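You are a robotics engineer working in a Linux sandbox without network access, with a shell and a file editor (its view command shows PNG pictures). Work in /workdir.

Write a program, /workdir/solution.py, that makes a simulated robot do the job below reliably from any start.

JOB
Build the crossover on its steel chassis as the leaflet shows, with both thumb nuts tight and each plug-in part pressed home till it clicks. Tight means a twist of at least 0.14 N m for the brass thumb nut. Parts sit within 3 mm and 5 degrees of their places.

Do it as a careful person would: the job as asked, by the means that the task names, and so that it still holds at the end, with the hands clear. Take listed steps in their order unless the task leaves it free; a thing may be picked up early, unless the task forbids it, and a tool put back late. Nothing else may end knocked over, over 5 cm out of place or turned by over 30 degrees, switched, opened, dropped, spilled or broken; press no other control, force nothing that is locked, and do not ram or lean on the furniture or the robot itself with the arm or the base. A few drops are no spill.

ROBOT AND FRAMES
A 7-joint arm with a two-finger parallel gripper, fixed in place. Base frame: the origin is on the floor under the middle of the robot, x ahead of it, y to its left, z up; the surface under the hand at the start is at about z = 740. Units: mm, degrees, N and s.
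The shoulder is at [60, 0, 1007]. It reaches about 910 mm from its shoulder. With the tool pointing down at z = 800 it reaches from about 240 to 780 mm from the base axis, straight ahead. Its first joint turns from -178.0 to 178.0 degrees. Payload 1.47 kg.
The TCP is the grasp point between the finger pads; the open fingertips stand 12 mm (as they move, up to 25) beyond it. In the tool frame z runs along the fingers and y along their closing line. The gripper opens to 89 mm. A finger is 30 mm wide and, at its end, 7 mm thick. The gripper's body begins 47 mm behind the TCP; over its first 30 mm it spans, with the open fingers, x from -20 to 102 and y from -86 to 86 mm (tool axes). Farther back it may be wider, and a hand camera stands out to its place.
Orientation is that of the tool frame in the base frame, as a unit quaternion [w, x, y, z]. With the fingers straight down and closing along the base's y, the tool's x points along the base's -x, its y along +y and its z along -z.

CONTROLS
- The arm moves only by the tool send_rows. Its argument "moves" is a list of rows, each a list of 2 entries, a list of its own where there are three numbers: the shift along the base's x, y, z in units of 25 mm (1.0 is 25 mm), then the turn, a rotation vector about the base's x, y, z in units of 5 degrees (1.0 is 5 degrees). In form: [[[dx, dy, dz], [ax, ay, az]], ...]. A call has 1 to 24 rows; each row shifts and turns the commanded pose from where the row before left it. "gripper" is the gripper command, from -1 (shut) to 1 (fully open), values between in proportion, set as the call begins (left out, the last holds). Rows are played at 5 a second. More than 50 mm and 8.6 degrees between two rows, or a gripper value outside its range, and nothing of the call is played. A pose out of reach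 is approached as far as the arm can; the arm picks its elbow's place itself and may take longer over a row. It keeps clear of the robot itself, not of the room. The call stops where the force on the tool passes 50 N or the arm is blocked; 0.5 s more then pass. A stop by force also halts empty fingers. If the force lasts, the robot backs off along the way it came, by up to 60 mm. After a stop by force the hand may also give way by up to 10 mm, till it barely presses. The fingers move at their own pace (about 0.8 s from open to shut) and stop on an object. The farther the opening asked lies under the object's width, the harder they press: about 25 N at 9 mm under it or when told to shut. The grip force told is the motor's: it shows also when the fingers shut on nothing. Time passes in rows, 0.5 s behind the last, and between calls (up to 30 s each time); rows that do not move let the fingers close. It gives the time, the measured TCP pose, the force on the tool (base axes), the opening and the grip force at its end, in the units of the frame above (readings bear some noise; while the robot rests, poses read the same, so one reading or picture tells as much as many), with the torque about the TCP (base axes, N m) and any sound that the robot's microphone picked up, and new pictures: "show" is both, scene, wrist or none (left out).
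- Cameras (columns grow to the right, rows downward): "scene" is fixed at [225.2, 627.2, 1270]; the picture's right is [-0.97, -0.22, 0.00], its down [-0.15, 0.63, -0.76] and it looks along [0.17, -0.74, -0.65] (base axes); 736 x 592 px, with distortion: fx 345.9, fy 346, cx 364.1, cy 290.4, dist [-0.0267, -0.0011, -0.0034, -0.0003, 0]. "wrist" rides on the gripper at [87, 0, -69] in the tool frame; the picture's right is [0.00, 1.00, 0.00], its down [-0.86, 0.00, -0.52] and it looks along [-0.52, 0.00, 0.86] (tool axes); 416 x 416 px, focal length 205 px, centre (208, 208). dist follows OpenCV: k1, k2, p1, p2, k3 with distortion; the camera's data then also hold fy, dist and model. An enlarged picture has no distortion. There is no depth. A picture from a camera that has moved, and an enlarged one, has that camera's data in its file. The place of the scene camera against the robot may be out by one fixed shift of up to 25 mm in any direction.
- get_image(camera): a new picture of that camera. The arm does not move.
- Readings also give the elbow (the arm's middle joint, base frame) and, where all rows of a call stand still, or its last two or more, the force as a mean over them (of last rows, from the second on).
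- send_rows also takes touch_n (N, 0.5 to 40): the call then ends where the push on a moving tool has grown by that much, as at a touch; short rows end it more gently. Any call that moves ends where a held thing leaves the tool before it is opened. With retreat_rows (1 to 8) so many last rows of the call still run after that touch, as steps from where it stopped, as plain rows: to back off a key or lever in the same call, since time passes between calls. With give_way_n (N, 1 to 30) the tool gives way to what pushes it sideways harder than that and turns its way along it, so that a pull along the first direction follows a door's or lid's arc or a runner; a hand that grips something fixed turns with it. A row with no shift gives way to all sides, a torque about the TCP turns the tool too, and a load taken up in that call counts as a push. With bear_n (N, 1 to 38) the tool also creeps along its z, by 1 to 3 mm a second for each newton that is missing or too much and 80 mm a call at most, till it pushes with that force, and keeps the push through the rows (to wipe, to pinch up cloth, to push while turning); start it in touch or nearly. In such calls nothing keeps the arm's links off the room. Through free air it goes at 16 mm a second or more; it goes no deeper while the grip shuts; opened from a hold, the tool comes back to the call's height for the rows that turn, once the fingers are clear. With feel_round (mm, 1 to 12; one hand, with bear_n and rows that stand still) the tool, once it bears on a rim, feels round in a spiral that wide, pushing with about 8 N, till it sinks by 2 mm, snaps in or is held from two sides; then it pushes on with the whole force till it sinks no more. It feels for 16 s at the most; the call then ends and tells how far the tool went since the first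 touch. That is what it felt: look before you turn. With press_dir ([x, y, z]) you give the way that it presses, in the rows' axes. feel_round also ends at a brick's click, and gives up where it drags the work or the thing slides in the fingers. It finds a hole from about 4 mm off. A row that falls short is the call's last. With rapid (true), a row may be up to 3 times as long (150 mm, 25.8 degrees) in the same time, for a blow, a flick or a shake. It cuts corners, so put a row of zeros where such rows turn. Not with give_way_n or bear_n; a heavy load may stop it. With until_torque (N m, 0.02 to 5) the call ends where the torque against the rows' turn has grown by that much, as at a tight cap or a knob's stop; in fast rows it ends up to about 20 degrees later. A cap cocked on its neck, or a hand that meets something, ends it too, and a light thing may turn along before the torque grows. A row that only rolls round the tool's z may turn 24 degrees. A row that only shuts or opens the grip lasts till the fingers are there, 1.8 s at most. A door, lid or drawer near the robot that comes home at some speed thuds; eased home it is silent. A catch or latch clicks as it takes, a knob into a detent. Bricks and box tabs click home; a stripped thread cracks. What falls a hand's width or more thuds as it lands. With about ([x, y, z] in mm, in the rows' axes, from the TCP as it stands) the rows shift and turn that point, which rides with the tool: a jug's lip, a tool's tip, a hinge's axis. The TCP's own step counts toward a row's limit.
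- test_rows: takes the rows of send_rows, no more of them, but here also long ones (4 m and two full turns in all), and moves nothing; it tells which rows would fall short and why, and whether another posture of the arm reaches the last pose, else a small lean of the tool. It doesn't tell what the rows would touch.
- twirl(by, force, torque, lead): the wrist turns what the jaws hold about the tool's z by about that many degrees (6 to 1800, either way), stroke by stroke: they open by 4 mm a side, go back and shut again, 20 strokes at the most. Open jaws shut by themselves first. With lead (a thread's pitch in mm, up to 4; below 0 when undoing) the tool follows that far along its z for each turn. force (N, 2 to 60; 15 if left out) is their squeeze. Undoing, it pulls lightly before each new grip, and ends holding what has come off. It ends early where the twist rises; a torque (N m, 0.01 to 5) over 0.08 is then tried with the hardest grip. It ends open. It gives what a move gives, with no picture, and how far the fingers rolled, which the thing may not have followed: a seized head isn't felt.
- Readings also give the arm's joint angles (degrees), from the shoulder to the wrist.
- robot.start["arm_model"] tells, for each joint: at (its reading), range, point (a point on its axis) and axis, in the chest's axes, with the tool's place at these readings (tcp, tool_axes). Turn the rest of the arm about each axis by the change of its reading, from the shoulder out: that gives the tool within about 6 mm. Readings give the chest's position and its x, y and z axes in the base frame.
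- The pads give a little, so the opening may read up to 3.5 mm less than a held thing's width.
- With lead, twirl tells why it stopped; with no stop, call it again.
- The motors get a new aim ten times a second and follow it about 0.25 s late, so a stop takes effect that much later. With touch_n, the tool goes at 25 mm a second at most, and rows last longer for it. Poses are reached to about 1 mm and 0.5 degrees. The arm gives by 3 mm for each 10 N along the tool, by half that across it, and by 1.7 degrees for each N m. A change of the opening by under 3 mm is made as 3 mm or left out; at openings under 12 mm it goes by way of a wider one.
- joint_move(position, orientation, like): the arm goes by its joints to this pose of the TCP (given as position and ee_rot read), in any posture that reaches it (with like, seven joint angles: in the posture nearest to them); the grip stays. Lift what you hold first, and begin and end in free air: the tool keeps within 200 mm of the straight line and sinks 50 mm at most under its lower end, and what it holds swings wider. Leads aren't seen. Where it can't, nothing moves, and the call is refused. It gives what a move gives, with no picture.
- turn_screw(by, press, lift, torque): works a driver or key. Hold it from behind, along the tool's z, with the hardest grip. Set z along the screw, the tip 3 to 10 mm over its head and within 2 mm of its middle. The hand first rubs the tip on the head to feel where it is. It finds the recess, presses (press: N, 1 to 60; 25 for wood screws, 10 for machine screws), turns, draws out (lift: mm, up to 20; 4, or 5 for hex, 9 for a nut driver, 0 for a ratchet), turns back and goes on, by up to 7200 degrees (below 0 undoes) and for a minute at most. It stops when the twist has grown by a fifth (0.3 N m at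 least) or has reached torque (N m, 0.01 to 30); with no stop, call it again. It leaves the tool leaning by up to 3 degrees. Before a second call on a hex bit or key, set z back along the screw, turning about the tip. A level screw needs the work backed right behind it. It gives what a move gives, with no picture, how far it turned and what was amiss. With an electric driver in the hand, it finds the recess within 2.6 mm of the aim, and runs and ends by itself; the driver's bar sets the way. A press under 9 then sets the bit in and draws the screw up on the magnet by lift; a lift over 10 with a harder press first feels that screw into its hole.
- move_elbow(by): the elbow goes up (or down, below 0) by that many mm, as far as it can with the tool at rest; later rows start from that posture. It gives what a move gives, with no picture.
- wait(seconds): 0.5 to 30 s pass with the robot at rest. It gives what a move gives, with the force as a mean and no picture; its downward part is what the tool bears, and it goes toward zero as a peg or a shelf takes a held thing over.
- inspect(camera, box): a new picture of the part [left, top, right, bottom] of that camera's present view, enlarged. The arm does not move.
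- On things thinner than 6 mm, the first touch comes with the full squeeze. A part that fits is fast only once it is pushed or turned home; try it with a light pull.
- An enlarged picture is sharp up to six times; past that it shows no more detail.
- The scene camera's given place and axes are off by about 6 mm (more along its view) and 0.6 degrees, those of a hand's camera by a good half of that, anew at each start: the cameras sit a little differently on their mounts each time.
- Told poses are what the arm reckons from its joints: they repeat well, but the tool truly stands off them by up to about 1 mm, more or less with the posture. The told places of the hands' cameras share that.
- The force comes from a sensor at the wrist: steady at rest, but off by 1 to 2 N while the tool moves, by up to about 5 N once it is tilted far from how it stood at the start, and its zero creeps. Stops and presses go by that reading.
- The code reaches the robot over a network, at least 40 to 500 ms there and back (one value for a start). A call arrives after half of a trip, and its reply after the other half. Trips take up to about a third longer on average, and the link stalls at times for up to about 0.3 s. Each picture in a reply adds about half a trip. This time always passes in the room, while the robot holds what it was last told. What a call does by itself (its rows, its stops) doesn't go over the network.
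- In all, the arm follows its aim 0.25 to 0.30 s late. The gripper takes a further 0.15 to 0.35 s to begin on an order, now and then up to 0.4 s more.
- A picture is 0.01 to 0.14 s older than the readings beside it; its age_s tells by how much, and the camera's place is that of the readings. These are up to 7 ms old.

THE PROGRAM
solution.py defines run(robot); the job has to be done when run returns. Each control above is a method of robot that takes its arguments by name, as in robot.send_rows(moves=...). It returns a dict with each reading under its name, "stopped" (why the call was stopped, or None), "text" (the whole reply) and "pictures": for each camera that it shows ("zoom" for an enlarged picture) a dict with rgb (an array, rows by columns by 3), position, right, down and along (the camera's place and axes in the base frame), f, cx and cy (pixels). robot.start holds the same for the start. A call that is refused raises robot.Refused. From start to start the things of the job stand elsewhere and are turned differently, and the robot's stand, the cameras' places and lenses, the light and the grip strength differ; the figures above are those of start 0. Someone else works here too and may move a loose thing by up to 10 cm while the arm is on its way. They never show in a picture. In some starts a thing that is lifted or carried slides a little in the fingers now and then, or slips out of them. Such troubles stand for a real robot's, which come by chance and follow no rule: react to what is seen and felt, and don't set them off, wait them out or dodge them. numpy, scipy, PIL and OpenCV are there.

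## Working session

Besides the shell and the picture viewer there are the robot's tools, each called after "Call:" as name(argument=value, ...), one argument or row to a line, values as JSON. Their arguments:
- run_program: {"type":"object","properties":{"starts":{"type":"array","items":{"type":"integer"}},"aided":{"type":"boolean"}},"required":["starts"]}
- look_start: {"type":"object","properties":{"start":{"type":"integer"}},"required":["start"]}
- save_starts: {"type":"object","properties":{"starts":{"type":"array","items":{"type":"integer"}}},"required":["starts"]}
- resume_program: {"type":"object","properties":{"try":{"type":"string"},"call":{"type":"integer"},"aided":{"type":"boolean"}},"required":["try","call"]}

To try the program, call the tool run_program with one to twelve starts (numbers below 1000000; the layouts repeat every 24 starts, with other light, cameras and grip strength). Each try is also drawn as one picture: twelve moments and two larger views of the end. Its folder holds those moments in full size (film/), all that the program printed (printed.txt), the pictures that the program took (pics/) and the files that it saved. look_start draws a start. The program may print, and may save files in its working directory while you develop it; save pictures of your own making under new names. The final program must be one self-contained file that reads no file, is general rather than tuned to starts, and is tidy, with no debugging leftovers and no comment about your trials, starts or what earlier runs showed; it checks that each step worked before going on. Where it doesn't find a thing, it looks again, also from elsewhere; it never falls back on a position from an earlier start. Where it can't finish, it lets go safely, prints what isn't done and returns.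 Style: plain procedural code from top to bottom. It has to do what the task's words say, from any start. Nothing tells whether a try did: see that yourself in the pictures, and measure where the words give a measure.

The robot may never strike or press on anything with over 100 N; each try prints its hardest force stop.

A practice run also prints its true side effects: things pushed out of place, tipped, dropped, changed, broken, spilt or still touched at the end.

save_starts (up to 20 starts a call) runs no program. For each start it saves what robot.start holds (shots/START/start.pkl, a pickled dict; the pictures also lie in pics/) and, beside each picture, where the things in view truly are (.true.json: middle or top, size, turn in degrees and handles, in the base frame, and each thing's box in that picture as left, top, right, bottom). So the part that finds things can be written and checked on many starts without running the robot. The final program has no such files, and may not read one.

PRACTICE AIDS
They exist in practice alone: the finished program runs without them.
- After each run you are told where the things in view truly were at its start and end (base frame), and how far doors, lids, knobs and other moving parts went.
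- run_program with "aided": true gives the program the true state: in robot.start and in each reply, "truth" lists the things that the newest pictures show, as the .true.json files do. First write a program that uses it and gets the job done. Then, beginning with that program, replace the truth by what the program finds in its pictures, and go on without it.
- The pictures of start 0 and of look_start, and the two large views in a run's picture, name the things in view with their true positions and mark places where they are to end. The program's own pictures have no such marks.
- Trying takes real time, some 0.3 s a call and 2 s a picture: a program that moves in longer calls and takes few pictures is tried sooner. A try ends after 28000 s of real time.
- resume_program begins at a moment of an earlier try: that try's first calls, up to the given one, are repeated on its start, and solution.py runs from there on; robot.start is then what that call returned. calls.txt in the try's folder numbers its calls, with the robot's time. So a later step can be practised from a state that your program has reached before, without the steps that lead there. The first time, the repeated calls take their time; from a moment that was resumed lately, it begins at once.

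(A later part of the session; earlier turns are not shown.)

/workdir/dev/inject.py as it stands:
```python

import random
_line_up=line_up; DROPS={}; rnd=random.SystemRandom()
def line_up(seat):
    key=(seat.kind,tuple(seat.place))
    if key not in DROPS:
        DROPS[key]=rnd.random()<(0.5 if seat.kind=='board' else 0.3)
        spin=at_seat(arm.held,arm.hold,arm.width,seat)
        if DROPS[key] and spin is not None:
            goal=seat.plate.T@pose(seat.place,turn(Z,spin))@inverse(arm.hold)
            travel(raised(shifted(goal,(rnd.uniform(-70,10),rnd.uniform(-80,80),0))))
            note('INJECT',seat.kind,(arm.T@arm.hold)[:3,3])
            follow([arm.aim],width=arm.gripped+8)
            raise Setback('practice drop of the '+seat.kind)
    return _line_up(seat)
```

Call:
run_program(
  starts=[65,73,74,77,79,82,83,90],
)

```text
start 65: the program ran to its end; ended at 2052 s after 970 calls; force stops 0; side effects: none; picture: runs/018_start65/film.png
truly, at the start (base frame, mm): crossover chassis middle [629.0, 184.0, 770.0], turned 11.0 degrees; nylon spacer middle [499.0, 396.0, 746.0], turned -169.0 degrees; nylon spacer middle [569.0, 585.0, 754.0], turned 135.0 degrees; nylon spacer middle [535.0, 358.0, 746.0], turned -92.0 degrees; circuit board middle [672.0, 422.0, 772.0], turned -162.0 degrees; large copper coil middle [674.0, -14.0, 760.0], turned -116.0 degrees; small copper coil middle [740.0, -115.0, 757.0], turned -90.0 degrees; brass thumb nut middle [795.0, -220.0, 748.0], turned -102.0 degrees; brass thumb nut middle [569.0, -239.0, 748.0], turned -148.0 degrees; can capacitor middle [775.0, -54.0, 761.0], turned 3.0 degrees; can capacitor middle [522.0, -114.0, 750.0], turned -83.0 degrees; film capacitor middle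 [525.0, -159.0, 753.0], turned -175.0 degrees; film capacitor middle [676.0, -97.0, 755.0], turned -105.0 degrees; ceramic resistor middle [546.0, -64.0, 754.0], turned 173.0 degrees; ceramic resistor middle [631.0, -172.0, 754.0], turned -93.0 degrees; terminal plug middle [668.0, -141.0, 756.0], turned -140.0 degrees
truly, at the end (base frame, mm): crossover chassis middle [595.0, 177.0, 770.0], turned 16.0 degrees; circuit board middle [594.0, 178.0, 775.0], turned 16.0 degrees; large copper coil middle [520.0, 182.0, 779.0], turned -100.0 degrees; small copper coil middle [673.0, 178.0, 777.0], turned -103.0 degrees; brass thumb nut middle [673.0, 177.0, 793.0], turned 58.0 degrees; brass thumb nut middle [521.0, 182.0, 798.0], turned 171.0 degrees; can capacitor middle [611.0, 228.0, 787.0], turned -124.0 degrees; can capacitor middle [654.0, 236.0, 783.0], turned -102.0 degrees; film capacitor middle [566.0, 216.0, 781.0], turned 16.0 degrees; film capacitor middle [633.0, 172.0, 775.0], turned -142.0 degrees; ceramic resistor middle [546.0, -64.0, 754.0], turned 173.0 degrees; ceramic resistor middle [631.0, -172.0, 754.0], turned -93.0 degrees; terminal plug middle [669.0, -141.0, 756.0], turned -140.0 degrees; component board middle [665.0, -110.0, 744.0], turned -90.0 degrees; circuit board rest middle [680.0, 463.0, 750.0], turned -90.0 degrees; crossover leaflet middle [947.0, 178.0, 873.0], turned -86.0 degrees
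Setback: practice drop of the spacer.
Setback: practice drop of the spacer.
Setback: the spacer is not where it was.
Setback: practice drop of the small coil.
Setback: no small coil is to be seen.
Setback: no small coil is to be seen.
Setback: the small coil is not where it was.
Setback: the small coil is not where it was.
Setback: practice drop of the yellow capacitor.
Setback: the fingers met something at the red capacitor: stopped in row 13: the force on the tool changed by as much as was asked; the commanded pose now lies on the row's line, as far along as the tool got.
Setback: practice drop of the red capacitor.
Setback: the red capacitor cannot be gripped where it lies.
Setback: the red capacitor cannot be gripped where it lies.
Setback: the red capacitor is not where it was.
Setback: the red capacitor cannot be gripped where it lies.
Setback: the red capacitor cannot be gripped where it lies.
Setback: the red capacitor cannot be gripped where it lies.
Setback: the red capacitor cannot be gripped where it lies.
Setback: that may not be the red capacitor.
Not done: red capacitor, white resistor, grey resistor, terminal plug

start 73: the program ran to its end; ended at 1067 s after 676 calls; force stops 0; side effects: none; picture: runs/018_start73/film.png
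truly, at the start (base frame, mm): crossover chassis middle [715.0, 170.0, 770.0], turned -90.0 degrees; nylon spacer middle [508.0, 558.0, 746.0], turned 96.0 degrees; nylon spacer middle [624.0, 321.0, 746.0], turned -64.0 degrees; circuit board middle [565.0, 402.0, 768.0], turned -172.0 degrees; large copper coil middle [820.0, -10.0, 760.0], turned 50.0 degrees; small copper coil middle [719.0, -3.0, 757.0], turned -80.0 degrees; brass thumb nut middle [786.0, -183.0, 754.0], turned 85.0 degrees; brass thumb nut middle [691.0, -239.0, 748.0], turned 5.0 degrees; can capacitor middle [762.0, -259.0, 753.0], turned -100.0 degrees; can capacitor middle [582.0, -144.0, 754.0], turned -149.0 degrees; film capacitor middle [728.0, -97.0, 757.0], turned 144.0 degrees; film capacitor middle [677.0, -101.0, 755.0], turned -74.0 degrees; ceramic resistor middle [576.0, -59.0, 751.0], turned -27.0 degrees; ceramic resistor middle [733.0, -192.0, 754.0], turned -18.0 degrees; terminal plug middle [670.0, -171.0, 756.0], turned 90.0 degrees; component board middle [715.0, -110.0, 744.0], turned -90.0 degrees
truly, at the end (base frame, mm): crossover chassis middle [640.0, 172.0, 770.0], turned -81.0 degrees; nylon spacer middle [563.0, 266.0, 757.0], turned 15.0 degrees; nylon spacer middle [715.0, 78.0, 757.0], turned -88.0 degrees; nylon spacer middle [683.0, 285.0, 757.0], turned 17.0 degrees; circuit board middle [578.0, 136.0, 784.0], turned -81.0 degrees; large copper coil middle [820.0, -10.0, 760.0], turned 50.0 degrees; small copper coil middle [719.0, -3.0, 757.0], turned -80.0 degrees; brass thumb nut middle [786.0, -183.0, 754.0], turned 85.0 degrees; brass thumb nut middle [691.0, -239.0, 748.0], turned 5.0 degrees; can capacitor middle [762.0, -259.0, 753.0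], turned -100.0 degrees; can capacitor middle [582.0, -144.0, 754.0], turned -149.0 degrees; film capacitor middle [728.0, -97.0, 757.0], turned 144.0 degrees; film capacitor middle [677.0, -101.0, 755.0], turned -74.0 degrees; ceramic resistor middle [576.0, -59.0, 751.0], turned -27.0 degrees; ceramic resistor middle [733.0, -192.0, 754.0], turned -18.0 degrees; terminal plug middle [670.0, -171.0, 756.0], turned 90.0 degrees
Setback: practice drop of the spacer.
Setback: a move was cut short: stopped in row 1: the held thing left the tool; the commanded pose is now the measured one.
Setback: practice drop of the spacer.
Setback: the board is no longer there.
Setback: practice drop of the board.
Setback: the board is not to be seen.
Setback: the board is not to be seen.
Setback: the board is not to be seen.
Setback: the board is not to be seen.
Setback: the board is not to be seen.
Setback: the board is not to be seen.
Setback: the board is not to be seen.
Setback: the board is not to be seen.
Not done: board, large coil, small coil, nut, nut, blue can, black can, yellow capacitor, red capacitor, white resistor, grey resistor, terminal plug

start 74: the program ran to its end; ended at 654 s after 474 calls; force stops 0; side effects: none; picture: runs/018_start74/film.png
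truly, at the start (base frame, mm): crossover chassis middle [617.0, 17.0, 770.0], turned 87.0 degrees; nylon spacer middle [500.0, 254.0, 746.0], turned 76.0 degrees; nylon spacer middle [485.0, 391.0, 746.0], turned -169.0 degrees; nylon spacer middle [606.0, 170.0, 746.0], turned 76.0 degrees; circuit board middle [620.0, 294.0, 772.0], turned 164.0 degrees; large copper coil middle [754.0, -198.0, 760.0], turned -93.0 degrees; small copper coil middle [750.0, -278.0, 757.0], turned -93.0 degrees; brass thumb nut middle [785.0, -366.0, 754.0], turned 65.0 degrees; brass thumb nut middle [701.0, -356.0, 754.0], turned -93.0 degrees; can capacitor middle [682.0, -161.0, 761.0], turned 27.0 degrees; can capacitor middle [681.0, -249.0, 764.0], turned -93.0 degrees; film capacitor middle [644.0, -284.0, 757.0], turned -9.0 degrees; film capacitor middle [528.0, -349.0, 747.0], turned -70.0 degrees; ceramic resistor middle [620.0, -214.0, 754.0], turned -149.0 degrees; ceramic resistor middle [657.0, -352.0, 754.0], turned -163.0 degrees; terminal plug middle [542.0, -233.0, 748.0], turned 113.0 degrees
truly, at the end (base frame, mm): crossover chassis middle [617.0, 17.0, 770.0], turned 87.0 degrees; nylon spacer middle [562.0, 125.0, 757.0], turned -2.0 degrees; nylon spacer middle [672.0, -91.0, 757.0], turned -111.0 degrees; nylon spacer middle [552.0, -84.0, 757.0], turned -123.0 degrees; circuit board middle [621.0, 59.0, 806.0], turned 87.0 degrees; large copper coil middle [754.0, -198.0, 760.0], turned -93.0 degrees; small copper coil middle [750.0, -278.0, 757.0], turned -93.0 degrees; brass thumb nut middle [785.0, -366.0, 754.0], turned 65.0 degrees; brass thumb nut middle [701.0, -356.0, 754.0], turned -93.0 degrees; can capacitor middle [682.0, -161.0,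 761.0], turned 27.0 degrees; can capacitor middle [681.0, -249.0, 764.0], turned -93.0 degrees; film capacitor middle [644.0, -284.0, 757.0], turned -9.0 degrees; film capacitor middle [528.0, -349.0, 747.0], turned -70.0 degrees; ceramic resistor middle [620.0, -214.0, 754.0], turned -149.0 degrees; ceramic resistor middle [657.0, -352.0, 754.0], turned -163.0 degrees; terminal plug middle [542.0, -233.0, 748.0], turned 113.0 degrees
Setback: the board is no longer there.
Setback: practice drop of the board.
Setback: the chassis is not to be seen.
Setback: the chassis is not to be seen.
Setback: the chassis is not to be seen.
Setback: the chassis is not to be seen.
Setback: the chassis is not to be seen.
Setback: the chassis is not to be seen.
Setback: the chassis is not to be seen.
Setback: the chassis is not to be seen.
Not done: board, large coil, small coil, nut, nut, blue can, black can, yellow capacitor, red capacitor, white resistor, grey resistor, terminal plug

start 77: the program ran to its end; ended at 2201 s after 1207 calls; force stops 0; side effects: none; picture: runs/018_start77/film.png
truly, at the start (base frame, mm): crossover chassis middle [572.0, 132.0, 770.0], turned -154.0 degrees; nylon spacer middle [547.0, 454.0, 754.0], turned 26.0 degrees; nylon spacer middle [580.0, 529.0, 754.0], turned 121.0 degrees; nylon spacer middle [596.0, 298.0, 754.0], turned 53.0 degrees; nylon spacer middle [561.0, 366.0, 754.0], turned -105.0 degrees; circuit board middle [735.0, 418.0, 772.0], turned 1.0 degrees; large copper coil middle [761.0, -50.0, 760.0], turned 27.0 degrees; small copper coil middle [796.0, -169.0, 755.0], turned 30.0 degrees; brass thumb nut middle [724.0, -276.0, 754.0], turned 57.0 degrees; brass thumb nut middle [628.0, -288.0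, 750.0], turned 173.0 degrees; can capacitor middle [677.0, -57.0, 761.0], turned -75.0 degrees; can capacitor middle [669.0, -217.0, 758.0], turned 45.0 degrees; film capacitor middle [527.0, -162.0, 753.0], turned 40.0 degrees; film capacitor middle [623.0, -221.0, 755.0], turned 1.0 degrees; ceramic resistor middle [529.0, -109.0, 751.0], turned -43.0 degrees; ceramic resistor middle [564.0, -213.0, 754.0], turned -144.0 degrees
truly, at the end (base frame, mm): crossover chassis middle [571.0, 132.0, 770.0], turned -154.0 degrees; nylon spacer middle [503.0, 32.0, 757.0], turned 34.0 degrees; nylon spacer middle [638.0, 233.0, 757.0], turned -83.0 degrees; circuit board middle [570.0, 133.0, 775.0], turned -154.0 degrees; large copper coil middle [645.0, 142.0, 779.0], turned 53.0 degrees; small copper coil middle [494.0, 120.0, 777.0], turned 56.0 degrees; brass thumb nut middle [645.0, 141.0, 798.0], turned 52.0 degrees; brass thumb nut middle [494.0, 119.0, 793.0], turned 59.0 degrees; can capacitor middle [562.0, 80.0, 787.0], turned 60.0 degrees; can capacitor middle [521.0, 64.0, 783.0], turned 25.0 degrees; film capacitor middle [604.0, 100.0, 781.0], turned 27.0 degrees; film capacitor middle [528.0, 163.0, 779.0], turned 26.0 degrees; ceramic resistor middle [559.0, 121.0, 797.0], turned 28.0 degrees; ceramic resistor middle [564.0, -213.0, 754.0], turned -144.0 degrees; terminal plug middle [624.0, -182.0, 756.0], turned 68.0 degrees; circuit board rest middle [665.0, 410.0, 750.0], turned -90.0 degrees
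Setback: practice drop of the spacer.
Setback: practice drop of the blue can.
Setback: practice drop of the black can.
Setback: no black can is to be seen.
Setback: no black can is to be seen.
Setback: no black can is to be seen.
Setback: the black can is no longer there.
Setback: the black can is not where it was.
Setback: practice drop of the white resistor.
Setback: no white resistor is to be seen.
Setback: the white resistor is not where it was.
Setback: the white resistor is not where it was.
Setback: the white resistor is not where it was.
Setback: the white resistor is not where it was.
Setback: the white resistor is not where it was.
Setback: the white resistor is not where it was.
Setback: the white resistor is not where it was.
Setback: the white resistor is not where it was.
Not done: white resistor, grey resistor, terminal plug

start 79: the program ran to its end; ended at 2189 s after 1131 calls; force stops 0; side effects: none; picture: runs/018_start79/film.png
truly, at the start (base frame, mm): crossover chassis middle [719.0, 186.0, 770.0], turned -89.0 degrees; nylon spacer middle [569.0, 602.0, 746.0], turned -103.0 degrees; nylon spacer middle [523.0, 467.0, 746.0], turned -70.0 degrees; nylon spacer middle [578.0, 283.0, 746.0], turned 118.0 degrees; nylon spacer middle [598.0, 364.0, 754.0], turned -91.0 degrees; circuit board middle [630.0, 501.0, 772.0], turned 20.0 degrees; large copper coil middle [745.0, -186.0, 760.0], turned -11.0 degrees; small copper coil middle [679.0, 20.0, 755.0], turned -1.0 degrees; brass thumb nut middle [793.0, -2.0, 750.0], turned 93.0 degrees; brass thumb nut middle [663.0, -229.0, 754.0], turned -10.0 degrees; can capacitor middle [741.0, -8.0, 761.0], turned -60.0 degrees; can capacitor middle [625.0, -137.0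, 758.0], turned 13.0 degrees; film capacitor middle [669.0, -115.0, 757.0], turned 26.0 degrees; film capacitor middle [585.0, -38.0, 755.0], turned -33.0 degrees; ceramic resistor middle [546.0, -146.0, 754.0], turned 71.0 degrees; ceramic resistor middle [681.0, -50.0, 754.0], turned 123.0 degrees
truly, at the end (base frame, mm): crossover chassis middle [655.0, 155.0, 770.0], turned -84.0 degrees; circuit board middle [656.0, 154.0, 775.0], turned -84.0 degrees; large copper coil middle [673.0, 226.0, 779.0], turned -91.0 degrees; small copper coil middle [642.0, 77.0, 777.0], turned 63.0 degrees; brass thumb nut middle [642.0, 78.0, 793.0], turned 115.0 degrees; brass thumb nut middle [673.0, 227.0, 798.0], turned -114.0 degrees; can capacitor middle [703.0, 129.0, 787.0], turned 158.0 degrees; can capacitor middle [704.0, 85.0, 783.0], turned 130.0 degrees; film capacitor middle [699.0, 175.0, 781.0], turned 97.0 degrees; film capacitor middle [614.0, 125.0, 779.0], turned -83.0 degrees; ceramic resistor middle [624.0, 223.0, 777.0], turned -84.0 degrees; ceramic resistor middle [593.0, 215.0, 777.0], turned 97.0 degrees; terminal plug middle [609.0, 169.0, 778.0], turned 96.0 degrees; crossover leaflet middle [933.0, 127.0, 873.0], turned -91.0 degrees; component board middle [665.0, -110.0, 744.0], turned -90.0 degrees; circuit board rest middle [665.0, 460.0, 750.0], turned -90.0 degrees
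Setback: practice drop of the spacer.
Setback: a place is out of reach.
Setback: a swing was cut short: the held thing left the tool; the commanded pose is now the measured one.
Setback: the black can is not where it was.
Setback: practice drop of the yellow capacitor.
Setback: practice drop of the red capacitor.
Setback: practice drop of the white resistor.
The crossover is built.

start 82: the program ran to its end; ended at 1481 s after 833 calls; force stops 0; side effects: none; picture: runs/018_start82/film.png
truly, at the start (base frame, mm): crossover chassis middle [601.0, 73.0, 770.0], turned -4.0 degrees; circuit board middle [594.0, 346.0, 772.0], turned -66.0 degrees; large copper coil middle [764.0, -123.0, 760.0], turned -7.0 degrees; small copper coil middle [744.0, -212.0, 757.0], turned -88.0 degrees; brass thumb nut middle [769.0, -321.0, 754.0], turned 126.0 degrees; brass thumb nut middle [604.0, -342.0, 748.0], turned -77.0 degrees; can capacitor middle [664.0, -33.0, 753.0], turned -74.0 degrees; can capacitor middle [626.0, -152.0, 758.0], turned -91.0 degrees; film capacitor middle [525.0, -202.0, 749.0], turned 75.0 degrees; film capacitor middle [632.0, -296.0, 760.0], turned -88.0 degrees; ceramic resistor middle [666.0, -148.0, 754.0], turned -87.0 degrees; ceramic resistor middle [582.0, -191.0, 754.0], turned -52.0 degrees; terminal plug middle [563.0, -258.0, 756.0], turned -133.0 degrees; blue shorts middle [453.0, -493.0, 830.0], its own corners (two of the hem, then the upper outer ends) [[473.0, -449.0, 807.0], [324.0, -467.0, 765.0], [343.0, -562.0, 773.0], [486.0, -569.0, 764.0]], the middle of its top edge [385.0, -505.0, 780.0], 18% lying open; component board middle [669.0, -210.0, 744.0], turned -88.0 degrees; beige shorts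 middle [450.0, -484.0, 770.0], its own corners (two of the hem, then the upper outer ends) [[459.0, -438.0, 745.0], [327.0, -448.0, 745.0], [330.0, -552.0, 749.0], [479.0, -577.0, 746.0]], the middle of its top edge [373.0, -504.0, 745.0], 18% lying open
truly, at the end (base frame, mm): crossover chassis middle [601.0, 73.0, 770.0], turned -4.0 degrees; nylon spacer middle [500.0, 140.0, 757.0], turned 178.0 degrees; circuit board middle [602.0, 74.0, 775.0], turned -4.0 degrees; large copper coil middle [534.0, 103.0, 779.0], turned -50.0 degrees; small copper coil middle [675.0, 46.0, 777.0], turned 86.0 degrees; brass thumb nut middle [533.0, 103.0, 798.0], turned 149.0 degrees; brass thumb nut middle [675.0, 47.0, 793.0], turned -176.0 degrees; can capacitor middle [618.0, 105.0, 792.0], turned -11.0 degrees; can capacitor middle [626.0, -153.0, 758.0], turned -94.0 degrees; film capacitor middle [525.0, -202.0, 749.0], turned 75.0 degrees; film capacitor middle [632.0, -296.0, 760.0], turned -88.0 degrees; ceramic resistor middle [666.0, -148.0, 754.0], turned -87.0 degrees; ceramic resistor middle [582.0, -191.0, 754.0], turned -52.0 degrees; terminal plug middle [563.0, -258.0, 756.0], turned -133.0 degrees; crossover leaflet middle [904.0, 163.0, 873.0], turned -90.0 degrees; component board middle [669.0, -210.0, 744.0], turned -88.0 degrees
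Setback: the board is no longer there.
Setback: practice drop of the spacer.
Setback: practice drop of the large coil.
Setback: the nut is no longer there.
Setback: the nut is no longer there.
Setback: practice drop of the blue can.
Setback: no blue can is to be seen.
Setback: no blue can is to be seen.
Setback: no blue can is to be seen.
Setback: no blue can is to be seen.
Setback: no blue can is to be seen.
Setback: no blue can is to be seen.
Setback: no blue can is to be seen.
Setback: no blue can is to be seen.
Setback: no blue can is to be seen.
Not done: blue can, black can, yellow capacitor, red capacitor, white resistor, grey resistor, terminal plug

start 83: the program ran to its end; ended at 1632 s after 902 calls; force stops 0; side effects: none; picture: runs/018_start83/film.png
truly, at the start (base frame, mm): crossover chassis middle [685.0, 162.0, 770.0], turned -85.0 degrees; nylon spacer middle [648.0, 582.0, 754.0], turned -58.0 degrees; nylon spacer middle [533.0, 350.0, 746.0], turned -165.0 degrees; circuit board middle [554.0, 435.0, 770.0], turned 144.0 degrees; large copper coil middle [740.0, -35.0, 760.0], turned -90.0 degrees; small copper coil middle [790.0, -129.0, 756.0], turned 19.0 degrees; brass thumb nut middle [727.0, -242.0, 751.0], turned -175.0 degrees; brass thumb nut middle [671.0, -213.0, 754.0], turned -56.0 degrees; can capacitor middle [670.0, -30.0, 768.0], turned -90.0 degrees; can capacitor middle [527.0, -90.0, 750.0], turned -130.0 degrees; film capacitor middle [590.0, -152.0, 757.0], turned 6.0 degrees; film capacitor middle [535.0, -174.0, 752.0], turned 167.0 degrees; ceramic resistor middle [615.0, -197.0, 754.0], turned 166.0 degrees; ceramic resistor middle [660.0, -76.0, 754.0], turned 125.0 degrees; terminal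 plug middle [539.0, -40.0, 755.0], turned 41.0 degrees
truly, at the end (base frame, mm): crossover chassis middle [661.0, 164.0, 770.0], turned -75.0 degrees; nylon spacer middle [692.0, 281.0, 757.0], turned 15.0 degrees; nylon spacer middle [576.0, 250.0, 757.0], turned 120.0 degrees; circuit board middle [661.0, 164.0, 775.0], turned -76.0 degrees; large copper coil middle [667.0, 239.0, 779.0], turned -166.0 degrees; small copper coil middle [658.0, 86.0, 777.0], turned 117.0 degrees; brass thumb nut middle [667.0, 238.0, 798.0], turned -31.0 degrees; brass thumb nut middle [658.0, 86.0, 793.0], turned -61.0 degrees; can capacitor middle [711.0, 146.0, 787.0], turned -61.0 degrees; can capacitor middle [718.0, 103.0, 783.0], turned 29.0 degrees; film capacitor middle [700.0, 191.0, 781.0], turned -76.0 degrees; film capacitor middle [623.0, 130.0, 779.0], turned 104.0 degrees; ceramic resistor middle [620.0, 228.0, 777.0], turned 104.0 degrees; ceramic resistor middle [591.0, 216.0, 777.0], turned 104.0 degrees; terminal plug middle [612.0, 172.0, 778.0], turned 104.0 degrees; component board middle [665.0, -110.0, 744.0], turned -90.0 degrees
Setback: practice drop of the spacer.
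Setback: practice drop of the spacer.
Setback: a swing was cut short: the held thing left the tool; the commanded pose is now the measured one.
Setback: a swing was cut short: the held thing left the tool; the commanded pose is now the measured one.
The crossover is built.

start 90: the program ran to its end; ended at 1063 s after 651 calls; force stops 0; side effects: none; picture: runs/018_start90/film.png
truly, at the start (base frame, mm): crossover chassis middle [599.0, 219.0, 770.0], turned 166.0 degrees; nylon spacer middle [481.0, 636.0, 746.0], turned 99.0 degrees; nylon spacer middle [549.0, 414.0, 754.0], turned -40.0 degrees; circuit board middle [507.0, 476.0, 768.0], turned 32.0 degrees; large copper coil middle [760.0, 4.0, 760.0], turned 28.0 degrees; small copper coil middle [741.0, -90.0, 757.0], turned 91.0 degrees; brass thumb nut middle [757.0, -193.0, 751.0], turned 180.0 degrees; brass thumb nut middle [658.0, -197.0, 746.0], turned 21.0 degrees; can capacitor middle [692.0, 33.0, 761.0], turned 41.0 degrees; can capacitor middle [608.0, -122.0, 758.0], turned -28.0 degrees; film capacitor middle [660.0, -95.0, 762.0], turned -90.0 degrees; film capacitor middle [551.0, -81.0, 755.0], turned 81.0 degrees; ceramic resistor middle [612.0, -21.0, 754.0], turned 25.0 degrees; ceramic resistor middle [528.0, -26.0, 746.0], turned -113.0 degrees; terminal plug middle [551.0, -135.0, 756.0], turned 153.0 degrees
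truly, at the end (base frame, mm): crossover chassis middle [566.0, 221.0, 770.0], turned 171.0 degrees; nylon spacer middle [661.0, 145.0, 757.0], turned -65.0 degrees; nylon spacer middle [453.0, 179.0, 757.0], turned 93.0 degrees; circuit board middle [532.0, 250.0, 803.0], turned 169.0 degrees; large copper coil middle [760.0, 4.0, 760.0], turned 28.0 degrees; small copper coil middle [741.0, -90.0, 757.0], turned 91.0 degrees; brass thumb nut middle [757.0, -193.0, 751.0], turned 180.0 degrees; can capacitor middle [692.0, 33.0, 761.0], turned 41.0 degrees; can capacitor middle [608.0, -122.0, 758.0], turned -28.0 degrees; film capacitor middle [660.0, -95.0, 762.0], turned -90.0 degrees; film capacitor middle [551.0, -81.0, 755.0], turned 81.0 degrees; ceramic resistor middle [612.0, -21.0, 754.0], turned 25.0 degrees; ceramic resistor middle [528.0, -26.0, 746.0], turned -113.0 degrees; terminal plug middle [551.0, -135.0, 756.0], turned 153.0 degrees; blue shorts middle [453.0, -343.0, 830.0], its own corners (two of the hem, then the upper outer ends) [[473.0, -299.0, 807.0], [324.0, -317.0, 765.0], [343.0, -412.0, 773.0], [486.0, -419.0, 764.0]], the middle of its top edge [385.0, -355.0, 780.0], 18% lying open; wash crate middle [568.0, -450.0, 765.0], turned -90.0 degrees
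Setback: practice drop of the spacer.
Setback: practice drop of the spacer.
Setback: practice drop of the board.
Setback: the chassis is not to be seen.
Setback: the chassis is not to be seen.
Setback: the chassis is not to be seen.
Setback: the chassis is not to be seen.
Setback: the chassis is not to be seen.
Setback: the chassis is not to be seen.
Setback: the chassis is not to be seen.
Setback: the chassis is not to be seen.
Setback: the chassis is not to be seen.
Not done: board, large coil, small coil, nut, nut, blue can, black can, yellow capacitor, red capacitor, white resistor, grey resistor, terminal plug
```

```bash
cd /workdir; ls; wc -l src/*.py dev/log.py dev/inject.py; cat build.sh; echo; head -c 2500 /tmp/stress1.txt; echo ......; head -c 2500 /tmp/stress2.txt
```

```text
build.sh
dev
pics
runs
shots
solution.py
src
start0
sv.py
  114 src/a_geom.py
  148 src/b_models.py
  175 src/c_fit.py
  287 src/d_arm.py
  211 src/e_survey.py
  269 src/f_look.py
  164 src/g_plan.py
  302 src/h_act.py
  166 src/i_job.py
   37 dev/log.py
   15 dev/inject.py
 1888 total
#!/bin/sh
cd /workdir; cat src/[a-z]*.py dev/log.py $1 > solution.py

ok 017_start57 451 blue can [481. 296. 760.] [0. 0. 1.] r515 clut-167 ['2']
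ok 017_start57 316 small coil [ 407. -165.  750.] [0. 0. 1.] r384 clut-94 ['2']
ok 017_start57 141 spacer [516. 486. 746.] [ 0.  0. -1.] r667 clut-68 ['31', '20', '2']
ok 017_start57 72 spacer [641.  27. 758.] [-0.19 -0.98  0.  ] r582 clut-169 ['21', '2']
ok 016_start26 429 nut [ 439. -250.  751.] [-0.65  0.76  0.  ] r454 clut-129 ['25', '18', '2']
ok 016_start26 686 red capacitor [ 533. -354.  754.] [0.92 0.38 0.  ] r591 clut-65 ['17', '3']
ok 016_start26 464 nut [ 730. -105.  746.] [0. 0. 1.] r678 clut-88 ['1']
ok 016_start26 388 small coil [ 474. -226.  750.] [0. 0. 1.] r471 clut-162 ['2']
NOGRIP 016_start33 453 nut [ 639. -178.  754.] [-0. -0. -1.] r606 clut-142 ['room', 'room', 'room', 'room', 'room', 'room']
ok 016_start33 635 red capacitor [ 569. -191.  762.] [ 0.97 -0.23  0.  ] r544 clut-125 ['16', '3']
ok 016_start33 684 white resistor [690.  19. 746.] [ 0.97 -0.24  0.  ] r630 clut-122 ['18', '3']
ok 016_start33 657 red capacitor [451. 251. 752.] [ 0.  0. -1.] r465 clut-140 ['28', '17', '3']
ok 016_start26 686 red capacitor [486. -23. 752.] [ 0. -0. -1.] r426 clut-173 ['29', '17', '3']
ok 016_start26 584 black can [512. -78. 756.] [ 0.  0. -1.] r459 clut-199 ['29', '17', '2']
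ok 016_start26 130 spacer [ 697. -131.  746.] [0. 0. 1.] r650 clut-119 ['15']
ok 016_start26 388 small coil [ 413. -300.  760.] [0.77 0.64 0.  ] r463 clut-104 ['16', '2']
LOOP 016_start28 182 spacer [404. 280. 748.] [ 0.98 -0.18  0.  ] r444 clut-94 ['19', '14', '14', '14', '14', '14', '14', '14']
LOOP 016_start28 416 spacer [753. 270. 748.] [-0.49 -0.87  0.  ] r744 clut-83 ['27', '20', '14', '14', '14', '14', '14', '14']
LOOP 016_start28 434 spacer [637.  -2. 753.] [0. 0. 1.] r577 clut-198 ['14', '14', '14', '14', '14', '14', '14', '14']
LOOP 016_start28 362 spacer [433. 351. 748.] [ 0.12 -0.99  0.  ] r512 clut-121 ['20', '14', '14', '14', '14', '14', '14', '14']
ok 016_start33 684 white resistor [ 659. -105.  754.] [0.96 0.28 0.  ] r608 clut-179 ['18', '3']
ok 016_start33 586 yellow capacitor [ 581. -192.  766.] [-0.78  0.63  0.  ] r556 clut-124 ['18', '2']
ok 016_start33 776 terminal plug [582. 311. 758.] [0. 0. 1.] r608 clut-225 ['3']
ok 016_start33 684 white resistor [ 561. -106.  754.] [-0.36 -0.93  0.  ] r512 clut-206 ['19', '3']
ok 017_start63 340 large coil [749. 104. 766.] [-0.73  0.68  0.  ] r697 clut-142 ['18', '2']
ok 017_start63 632 yellow capacitor [ 457. -185.  754.] [0. 0. 1.] r438 clu......
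ok 017_start62 279 small coil [ 813. -275.  750.] [-0.  0. -1.] r802 clut-51 ['33', '16', '2']
ok 017_start62 497 black can [365. 275. 756.] [0. 0. 1.] r411 clut-56 ['2']
ok 017_start62 547 red capacitor [ 520. -154.  748.] [-0.81 -0.58  0.  ] r485 clut-163 ['18', '3']
ok 017_start62 547 red capacitor [ 624. -194.  756.] [-0.88 -0.48  0.  ] r596 clut-127 ['20', '3']
ok 017_start27 451 black can [594. -16. 764.] [0. 0. 1.] r534 clut-199 ['2']
ok 017_start27 331 nut [479. 346. 751.] [ 0.1 -1.   0. ] r544 clut-168 ['19', '1']
ok 017_start27 623 white resistor [ 491. -122.  750.] [-0.  0. -1.] r448 clut-98 ['30', '18', '3']
ok 017_start27 174 spacer [654. 358. 746.] [0. 0. 1.] r693 clut-166 ['11']
ok 016_start36 108 spacer [643. 247. 756.] [-0.89 -0.45  0.  ] r633 clut-186 ['26', '19', '2']
ok 016_start36 317 spacer [643. 257. 756.] [-0.93  0.37  0.  ] r637 clut-190 ['20', '2']
ok 016_start36 84 spacer [455. 366. 746.] [-0. -0. -1.] r539 clut-139 ['30', '20', '2']
ok 016_start36 317 spacer [408. 342. 748.] [ 0.64 -0.77  0.  ] r488 clut-97 ['19', '2']
ok 017_start52 780 terminal plug [610. -48. 758.] [ 0. -0. -1.] r552 clut-218 ['28', '17', '3']
ok 017_start52 118 spacer [603. 403. 757.] [-0.03  1.    0.  ] r676 clut-197 ['27', '19', '2']
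ok 017_start52 145 spacer [592. 147. 759.] [-0.89 -0.45  0.  ] r552 clut-237 ['26', '19', '2']
ok 017_start52 752 grey resistor [476. 294. 757.] [-0.79 -0.61  0.  ] r509 clut-164 ['17', '3']
ok 017_start63 181 spacer [540. 536. 748.] [-0.23 -0.97  0.  ] r719 clut-71 ['22', '2']
ok 017_start63 610 yellow capacitor [ 606. -251.  754.] [0. 0. 1.] r601 clut-23 ['15', '3']
ok 017_start63 157 spacer [527.  64. 748.] [-0.98  0.21  0.  ] r472 clut-192 ['22', '2']
ok 017_start63 560 black can [753. -23. 764.] [0. 0. 1.] r693 clut-149 ['2']
ok 016_start39 388 large coil [ 440. -102.  752.] [0. 0. 1.] r393 clut-105 ['2']
ok 016_start39 831 terminal plug [810.  67. 750.] [0. 0. 1.] r753 clut-86 ['15', '2']
ok 016_start39 388 large coil [479. -44. 752.] [0. 0. 1.] r421 clut-142 ['2']
ok 016_start39 265 spacer [397. 219. 748.] [-0.88 -0.48  0.  ] r402 clut-66 ['26', '19', '2']
ok 017_start27 743 terminal plug [476. -66. 748.] [0.99 0.13 0.  ] r421 clut-151 ['16', '2']
ok 017_start27 693 grey resistor [482.  55. 750.] [0. 0. 1.] r426 clut-170 ['3']
ok 017_start27 598 red capacitor [386. 286. 754.] [-0.99  0.16  0.  ] r434 clut-79 ['19', '3']
ok 017_start27 426 blue can [434. 367. 753.] [1.   0.07 0.  ] r524 clut-124 ['16', '2']
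ok 016_start3
```

```bash
cd /workdir; cat src/a_geom.py src/b_models.py
```

```text
"""Builds the loudspeaker crossover on its chassis, in the order of the leaflet."""
import functools
import itertools
from types import SimpleNamespace

import cv2
import numpy as np
from scipy.spatial.transform import Rotation

# ---------------------------------------------------------------- geometry
# Poses are 4 x 4 matrices; lengths are mm, angles degrees.

X, Y, Z = np.eye(3)


def unit(v):
    v = np.asarray(v, float)
    return v / np.maximum(np.linalg.norm(v, axis=-1, keepdims=True), 1e-9)


def turn(axis, degrees):
    return Rotation.from_rotvec(unit(axis) * np.radians(degrees)).as_matrix()


def pose(p=(0, 0, 0), R=np.eye(3)):
    T = np.eye(4)
    T[:3, :3], T[:3, 3] = R, p
    return T


def inverse(T):
    return pose(-T[:3, :3].T @ T[:3, 3], T[:3, :3].T)


def apply(T, points):
    return np.asarray(points, float) @ T[:3, :3].T + T[:3, 3]


def shifted(T, shift):
    return pose(T[:3, 3] + shift, T[:3, :3])


def rotvec(R):
    return Rotation.from_matrix(R).as_rotvec()


def nudged(T, step):
    """T shifted by step[:3] and turned about its own origin by step[3:] (radians)."""
    return pose(T[:3, 3] + step[:3], Rotation.from_rotvec(step[3:]).as_matrix() @ T[:3, :3])


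def angle(a, b):
    return float(np.degrees(np.arccos(np.clip(unit(a) @ unit(b), -1, 1))))


def swing(a, b):
    """The least turn that takes the direction a to b."""
    return turn(np.cross(a, b), angle(a, b))


def heading(v):
    return float(np.degrees(np.arctan2(v[1], v[0])))


def compass(length, count=8):
    return [turn(Z, a) @ X * length for a in np.arange(count) * 360 / count]


def wrap(degrees):
    return (degrees + 180) % 360 - 180


def block(middle, size, is_round=False):
    """A solid: a box, or a cylinder along z."""
    return pose(middle), np.array(size, float) / 2, is_round


def placed(T, solids):
    return [(T @ S, half, is_round) for S, half, is_round in solids]


def underside(solids):
    """The height of the lowest point of some solids."""
    return min(S[2, 3] - (half[0] * np.hypot(*S[2, :2]) + half[2] * abs(S[2, 2]) if is_round else np.abs(S[2, :3]) @ half)
               for S, half, is_round in solids)


def distance(solids, points):
    """Signed distance from each point to the nearest of the solids."""
    nearest = np.full(len(points), 1e3)
    for S, half, is_round in solids:
        q = np.abs((points - S[:3, 3]) @ S[:3, :3])
        if is_round:
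            q = np.stack([np.hypot(q[:, 0], q[:, 1]) - half[0], q[:, 2] - half[2]], 1)
        else:
            q = q - half
        gap = np.linalg.norm(np.maximum(q, 0), axis=1) + np.minimum(q.max(1), 0)
        nearest = np.minimum(nearest, gap)
    return nearest


def hidden(solids, eye, points):
    """Which of the points lie behind one of the solids as seen from the eye."""
    behind = np.zeros(len(points), bool)
    for S, half, is_round in solids:
        o, d = (eye - S[:3, 3]) @ S[:3, :3], (points - eye) @ S[:3, :3] + 1e-9
        a, b = (-half - o) / d, (half - o) / d
        enter, leave = np.minimum(a, b).max(1), np.maximum(a, b).min(1)
        if is_round:
            dd, od = (d[:, :2] ** 2).sum(1), d[:, :2] @ o[:2]
            root = np.sqrt(np.maximum(od ** 2 - dd * (o[:2] @ o[:2] - half[0] ** 2), 0))
            enter, leave = np.maximum(enter, (-od - root) / dd), np.minimum(leave, (root - od) / dd)
        behind |= (np.minimum(leave, 1) - np.maximum(enter, 0)) * np.linalg.norm(d, axis=1) > 1.0
    return behind

# ---------------------------------------------------------------- what the things look like
# An edge is a row of sample points: place, direction, and the normals of the two faces that meet.

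def line_edge(a, b, face1, face2, gap):
    a, b = np.array(a, float), np.array(b, float)
    n = max(2, int(np.linalg.norm(b - a) / gap))
    return np.array([[a + (b - a) * (i + 0.5) / n, unit(b - a), face1, face2] for i in range(n)])


def ring_edge(x, y, z, diameter, up=1, wall=1, gap=2.0):
    """A rim of a cylinder (wall=1), or of a hole or mark (wall=0), on a top (up=1) or bottom (-1)."""
    n = max(12, int(np.pi * diameter / gap))
    rows = []
    for a in np.arange(n) * 2 * np.pi / n:
        out = np.array([np.cos(a), np.sin(a), 0])
        rows.append([out * diameter / 2 + (x, y, z), np.cross(Z, out), up * Z, out if wall else up * Z])
    return np.array(rows)


def frame_edge(x, y, z, length, width, up=1, wall=1, gap=2.0, inset=0.5):
    """The same for the four sides of a rectangle, left out near its corners."""
    rows = []
    for out, along, reach, run in ((X, Y, length, width), (Y, X, width, length)):
        for side in (-1, 1):
            middle, arm = out * side * reach / 2 + (x, y, z), along * (run / 2 - inset)
            rows.append(line_edge(middle - arm, middle + arm, up * Z, out * side if wall else up * Z, gap))
    return np.concatenate(rows)


def box_edges(length, width, height, gap=2.0):
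    rows = [frame_edge(0, 0, up * height / 2, length, width, up, gap=gap, inset=1.5) for up in (-1, 1)]
    for sx, sy in itertools.product((-1, 1), repeat=2):
        corner = np.array([sx * length / 2, sy * width / 2, 0])
        rows.append(line_edge(corner - Z * (height / 2 - 1.5), corner + Z * (height / 2 - 1.5), sx * X, sy * Y, gap))
    return rows


def model(edges, solids, tubes=(), **more):
    """Tubes (x, y, lower z, upper z, diameter) are round walls, whose outline depends on the view.
    A thing that is picked up has a grip: the one of its solids that the fingers close on."""
    return SimpleNamespace(edges=np.concatenate(edges), solids=solids, tubes=tubes, **more)


def squarest(shape, way):
    """The normal of a thing's faces that is nearest to a direction in its own frame."""
    if shape.is_round and abs(way[2]) < 0.7:
        return unit(way * (1, 1, 0))
    return max(Z, -Z, *([] if shape.is_round else [X, -X, Y, -Y]), key=lambda normal: normal @ way)


PINS = [(-105, -60), (105, -60), (105, 60), (-105, 60)]
STUDS = {'large coil': (-70, 25, 48), 'small coil': (75, -22, 43)}     # place and height over the plate
SOCKETS = {'blue can': (30, 44), 'black can': (74, 40), 'yellow capacitor': (-16, 45), 'red capacitor': (24, -45),
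           'white resistor': (-72, -24), 'grey resistor': (-68, -55), 'terminal plug': (-20, -45)}
PRINTED = ('yellow capacitor', 'red capacitor', 'white resistor', 'grey resistor')
MAT, PLATE, PIN, SPACER, BOARD, SOCKET = 8, 11, 22, 12, 4, 5      # heights
HANDLE = (44, 16, 20)      # the block in the middle of the board
PITCH, THREAD, TIGHT = 1.0, 6.1, 0.2      # a nut's lead, how far it runs down, and its torque in N m


def round_part(diameter, height, bore=0.0, chamfer=0.0):
    edges = [ring_edge(0, 0, up * (height - chamfer) / 2, diameter - chamfer / 3, up) for up in (-1, 1)]
    if bore:
        edges += [ring_edge(0, 0, up * height / 2, bore, up, wall=0, gap=1.0) for up in (-1, 1)]
    size = np.array([diameter, diameter, height], float)
    return model(edges, [block((0, 0, 0), size, True)], [(0, 0, -height / 2, height / 2, diameter)],
                 size=size, is_round=True, grip=0)


def thumb_nut():
    """A knurled head on a short neck, which goes down."""
    edges = [ring_edge(0, 0, 6.5, 21.6), ring_edge(0, 0, -3.5, 21.6, -1), ring_edge(0, 0, -6.5, 14, -1)]
    edges += [ring_edge(0, 0, up * 6.5, 6.4, up, wall=0, gap=1.0) for up in (-1, 1)]
    solids = [block((0, 0, 1.5), (21.6, 21.6, 10), True), block((0, 0, -5), (14, 14, 3), True)]
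    return model(edges, solids, [(0, 0, -3.5, 6.5, 21.6), (0, 0, -7, -3.5, 14)],
                 size=np.array([21.6, 21.6, 13]), is_round=True, grip=0)


def box_part(length, width, height):
    """Its foot is chamfered, so that it looks a little lower than it is."""
    size = np.array([length, width, height], float)
    return model(box_edges(length, width, height - 0.9), [block((0, 0, 0), size)], size=size, is_round=False, grip=0)


def chassis_model():
    """Its origin is the middle of the plate's upper face."""
    edges = [frame_edge(0, 0, 0, 248, 158, gap=7, inset=3)]
    solids, tubes = [block((0, 0, -PLATE / 2), (250, 160, PLATE))], []
    for x, y, height in STUDS.values():
        edges += [ring_edge(x, y, 1.4, 18, -1, gap=1.2), ring_edge(x, y, SPACER - 1, 18, gap=1.2), ring_edge(x, y, height, 4, wall=0)]
        solids += [block((x, y, 5.4), (17.5, 17.5, 10.8), True), block((x, y, height / 2 - 0.5), (5.8, 5.8, height - 1), True)]
        tubes += [(x, y, 0, SPACER - 1, 18), (x, y, SPACER, height - 3, 6)]
    for x, y in PINS:
        edges += [ring_edge(x, y, 0, 5, -1), ring_edge(x, y, PIN, 2, wall=0)]
        solids.append(block((x, y, PIN / 2 - 0.5), (4.8, 4.8, PIN - 1), True))
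        tubes.append((x, y, 0, PIN - 3, 5))
    return model(edges, solids, tubes, size=np.array([250, 160, PLATE]))


def board_model():
    """Its origin is the middle of the upper face."""
    edges = [frame_edge(0, 0, 0, 229.5, 139.7, wall=0, gap=5, inset=4), frame_edge(0, 0, HANDLE[2], 43.4, 15, wall=0, gap=4)]
    edges += [ring_edge(x, y, 0, 6.1, wall=0) for x, y in PINS]
    edges += [ring_edge(x, y, 0, 7, wall=0) for x, y, _ in STUDS.values()]
    tracks = [(-35, 18, 50, 4.2), (50, 14, 70, 4.2), (40, -22, 46, 4.2), (-35, -20, 4.2, 36), (4, -26, 4.2, 36), (50, 29, 4.2, 30)]
    edges += [frame_edge(x, y, 0.2, length, width, wall=0, gap=4) for x, y, length, width in tracks]
    solids = [block((0, 0, -BOARD / 2), (230, 140, BOARD)), block((0, 0, HANDLE[2] / 2), HANDLE)]
    for name, (x, y) in SOCKETS.items():
        length, width, _ = MODELS[name].size
        if MODELS[name].is_round:
            edges += [ring_edge(x, y, SOCKET - 0.2, length + more, wall=0) for more in (0.5, 6.9)]
            continue
        edges.append(frame_edge(x, y, 0.5, length - 1.5, width - 1.5, wall=0))
        for side in (-1, 1):
            solids += [block((x, y + side * (width / 2 + 2), SOCKET / 2), (length + 7, 3, SOCKET)),
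                       block((x + side * (length / 2 + 2), y, SOCKET / 2), (3, width, SOCKET))]
    return model(edges, solids, size=np.array([230, 140, BOARD]), is_round=False, grip=1)


def mat_model(length, width, sticks=()):
    """Its origin is the middle of the upper face, which is grey-blue inside a wooden rim."""
    edges = [frame_edge(0, 0, 0, length - 8, width - 8, wall=0, gap=5, inset=8)]
    edges += [frame_edge(x, 40, 12, 10, 160, wall=0, gap=5) for x in sticks]
    solids = [block((0, 0, -MAT / 2), (length, width, MAT))] + [block((x, 40, 6), (10, 160, 12)) for x in sticks]
    return model(edges, solids, size=np.array([length, width, MAT]))


MODELS = {'spacer': round_part(16, 12, 5.8), 'nut': thumb_nut(),
          'large coil': round_part(52, 24, 7.2), 'small coil': round_part(40, 19, 7.2),
          'blue can': round_part(26, 40, chamfer=1.4), 'black can': round_part(20, 32, chamfer=1.4),
          'yellow capacitor': box_part(36, 18, 28), 'red capacitor': box_part(28, 15, 24),
          'white resistor': box_part(46, 13, 19), 'grey resistor': box_part(34, 13, 19),
          'terminal plug': box_part(24, 17, 21), 'chassis': chassis_model(),
          'parts mat': mat_model(240, 240), 'board rest': mat_model(260, 240, (-40, 40))}
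MODELS['board'] = board_model()


# Colours against that of the bench's wood, as logarithms: red over green, green over blue, and
# brightness; then how far each may stray.
NEUTRAL, BLUE_GREY = ((-0.14, -0.21, 0.3), (0.035, 0.04, 0.6)), ((-0.21, -0.25, 0.0), (0.035, 0.04, 0.5))
WHITE = ((-0.135, -0.165, 0.45), (0.04, 0.045, 0.35))
TONES = {'wood': ((0, 0, 0), (0.05, 0.06, 0.35)), 'chassis': NEUTRAL, 'parts mat': BLUE_GREY, 'board rest': BLUE_GREY,
         'board': ((-0.42, 0.07, -0.4), (0.17, 0.13, 0.6)), 'large coil': WHITE, 'small coil': WHITE, 'white resistor': WHITE,
         'spacer': ((-0.12, -0.135, 0.38), (0.04, 0.05, 0.38)), 'nut': ((0.07, 0.5, -0.3), (0.12, 0.22, 1.0)),
         'blue can': ((-0.5, -0.65, -0.4), (0.22, 0.2, 0.8)), 'black can': ((-0.12, -0.21, -1.15), (0.08, 0.08, 0.55)),
         'yellow capacitor': ((0.02, 0.9, 0.2), (0.11, 0.4, 0.5)), 'red capacitor': ((0.75, -0.15, -0.6), (0.4, 0.14, 0.8)),
         'grey resistor': ((-0.155, -0.21, -0.22), (0.025, 0.03, 0.35)), 'terminal plug': ((0.42, 0.42, -0.2), (0.19, 0.32, 0.6))}
```

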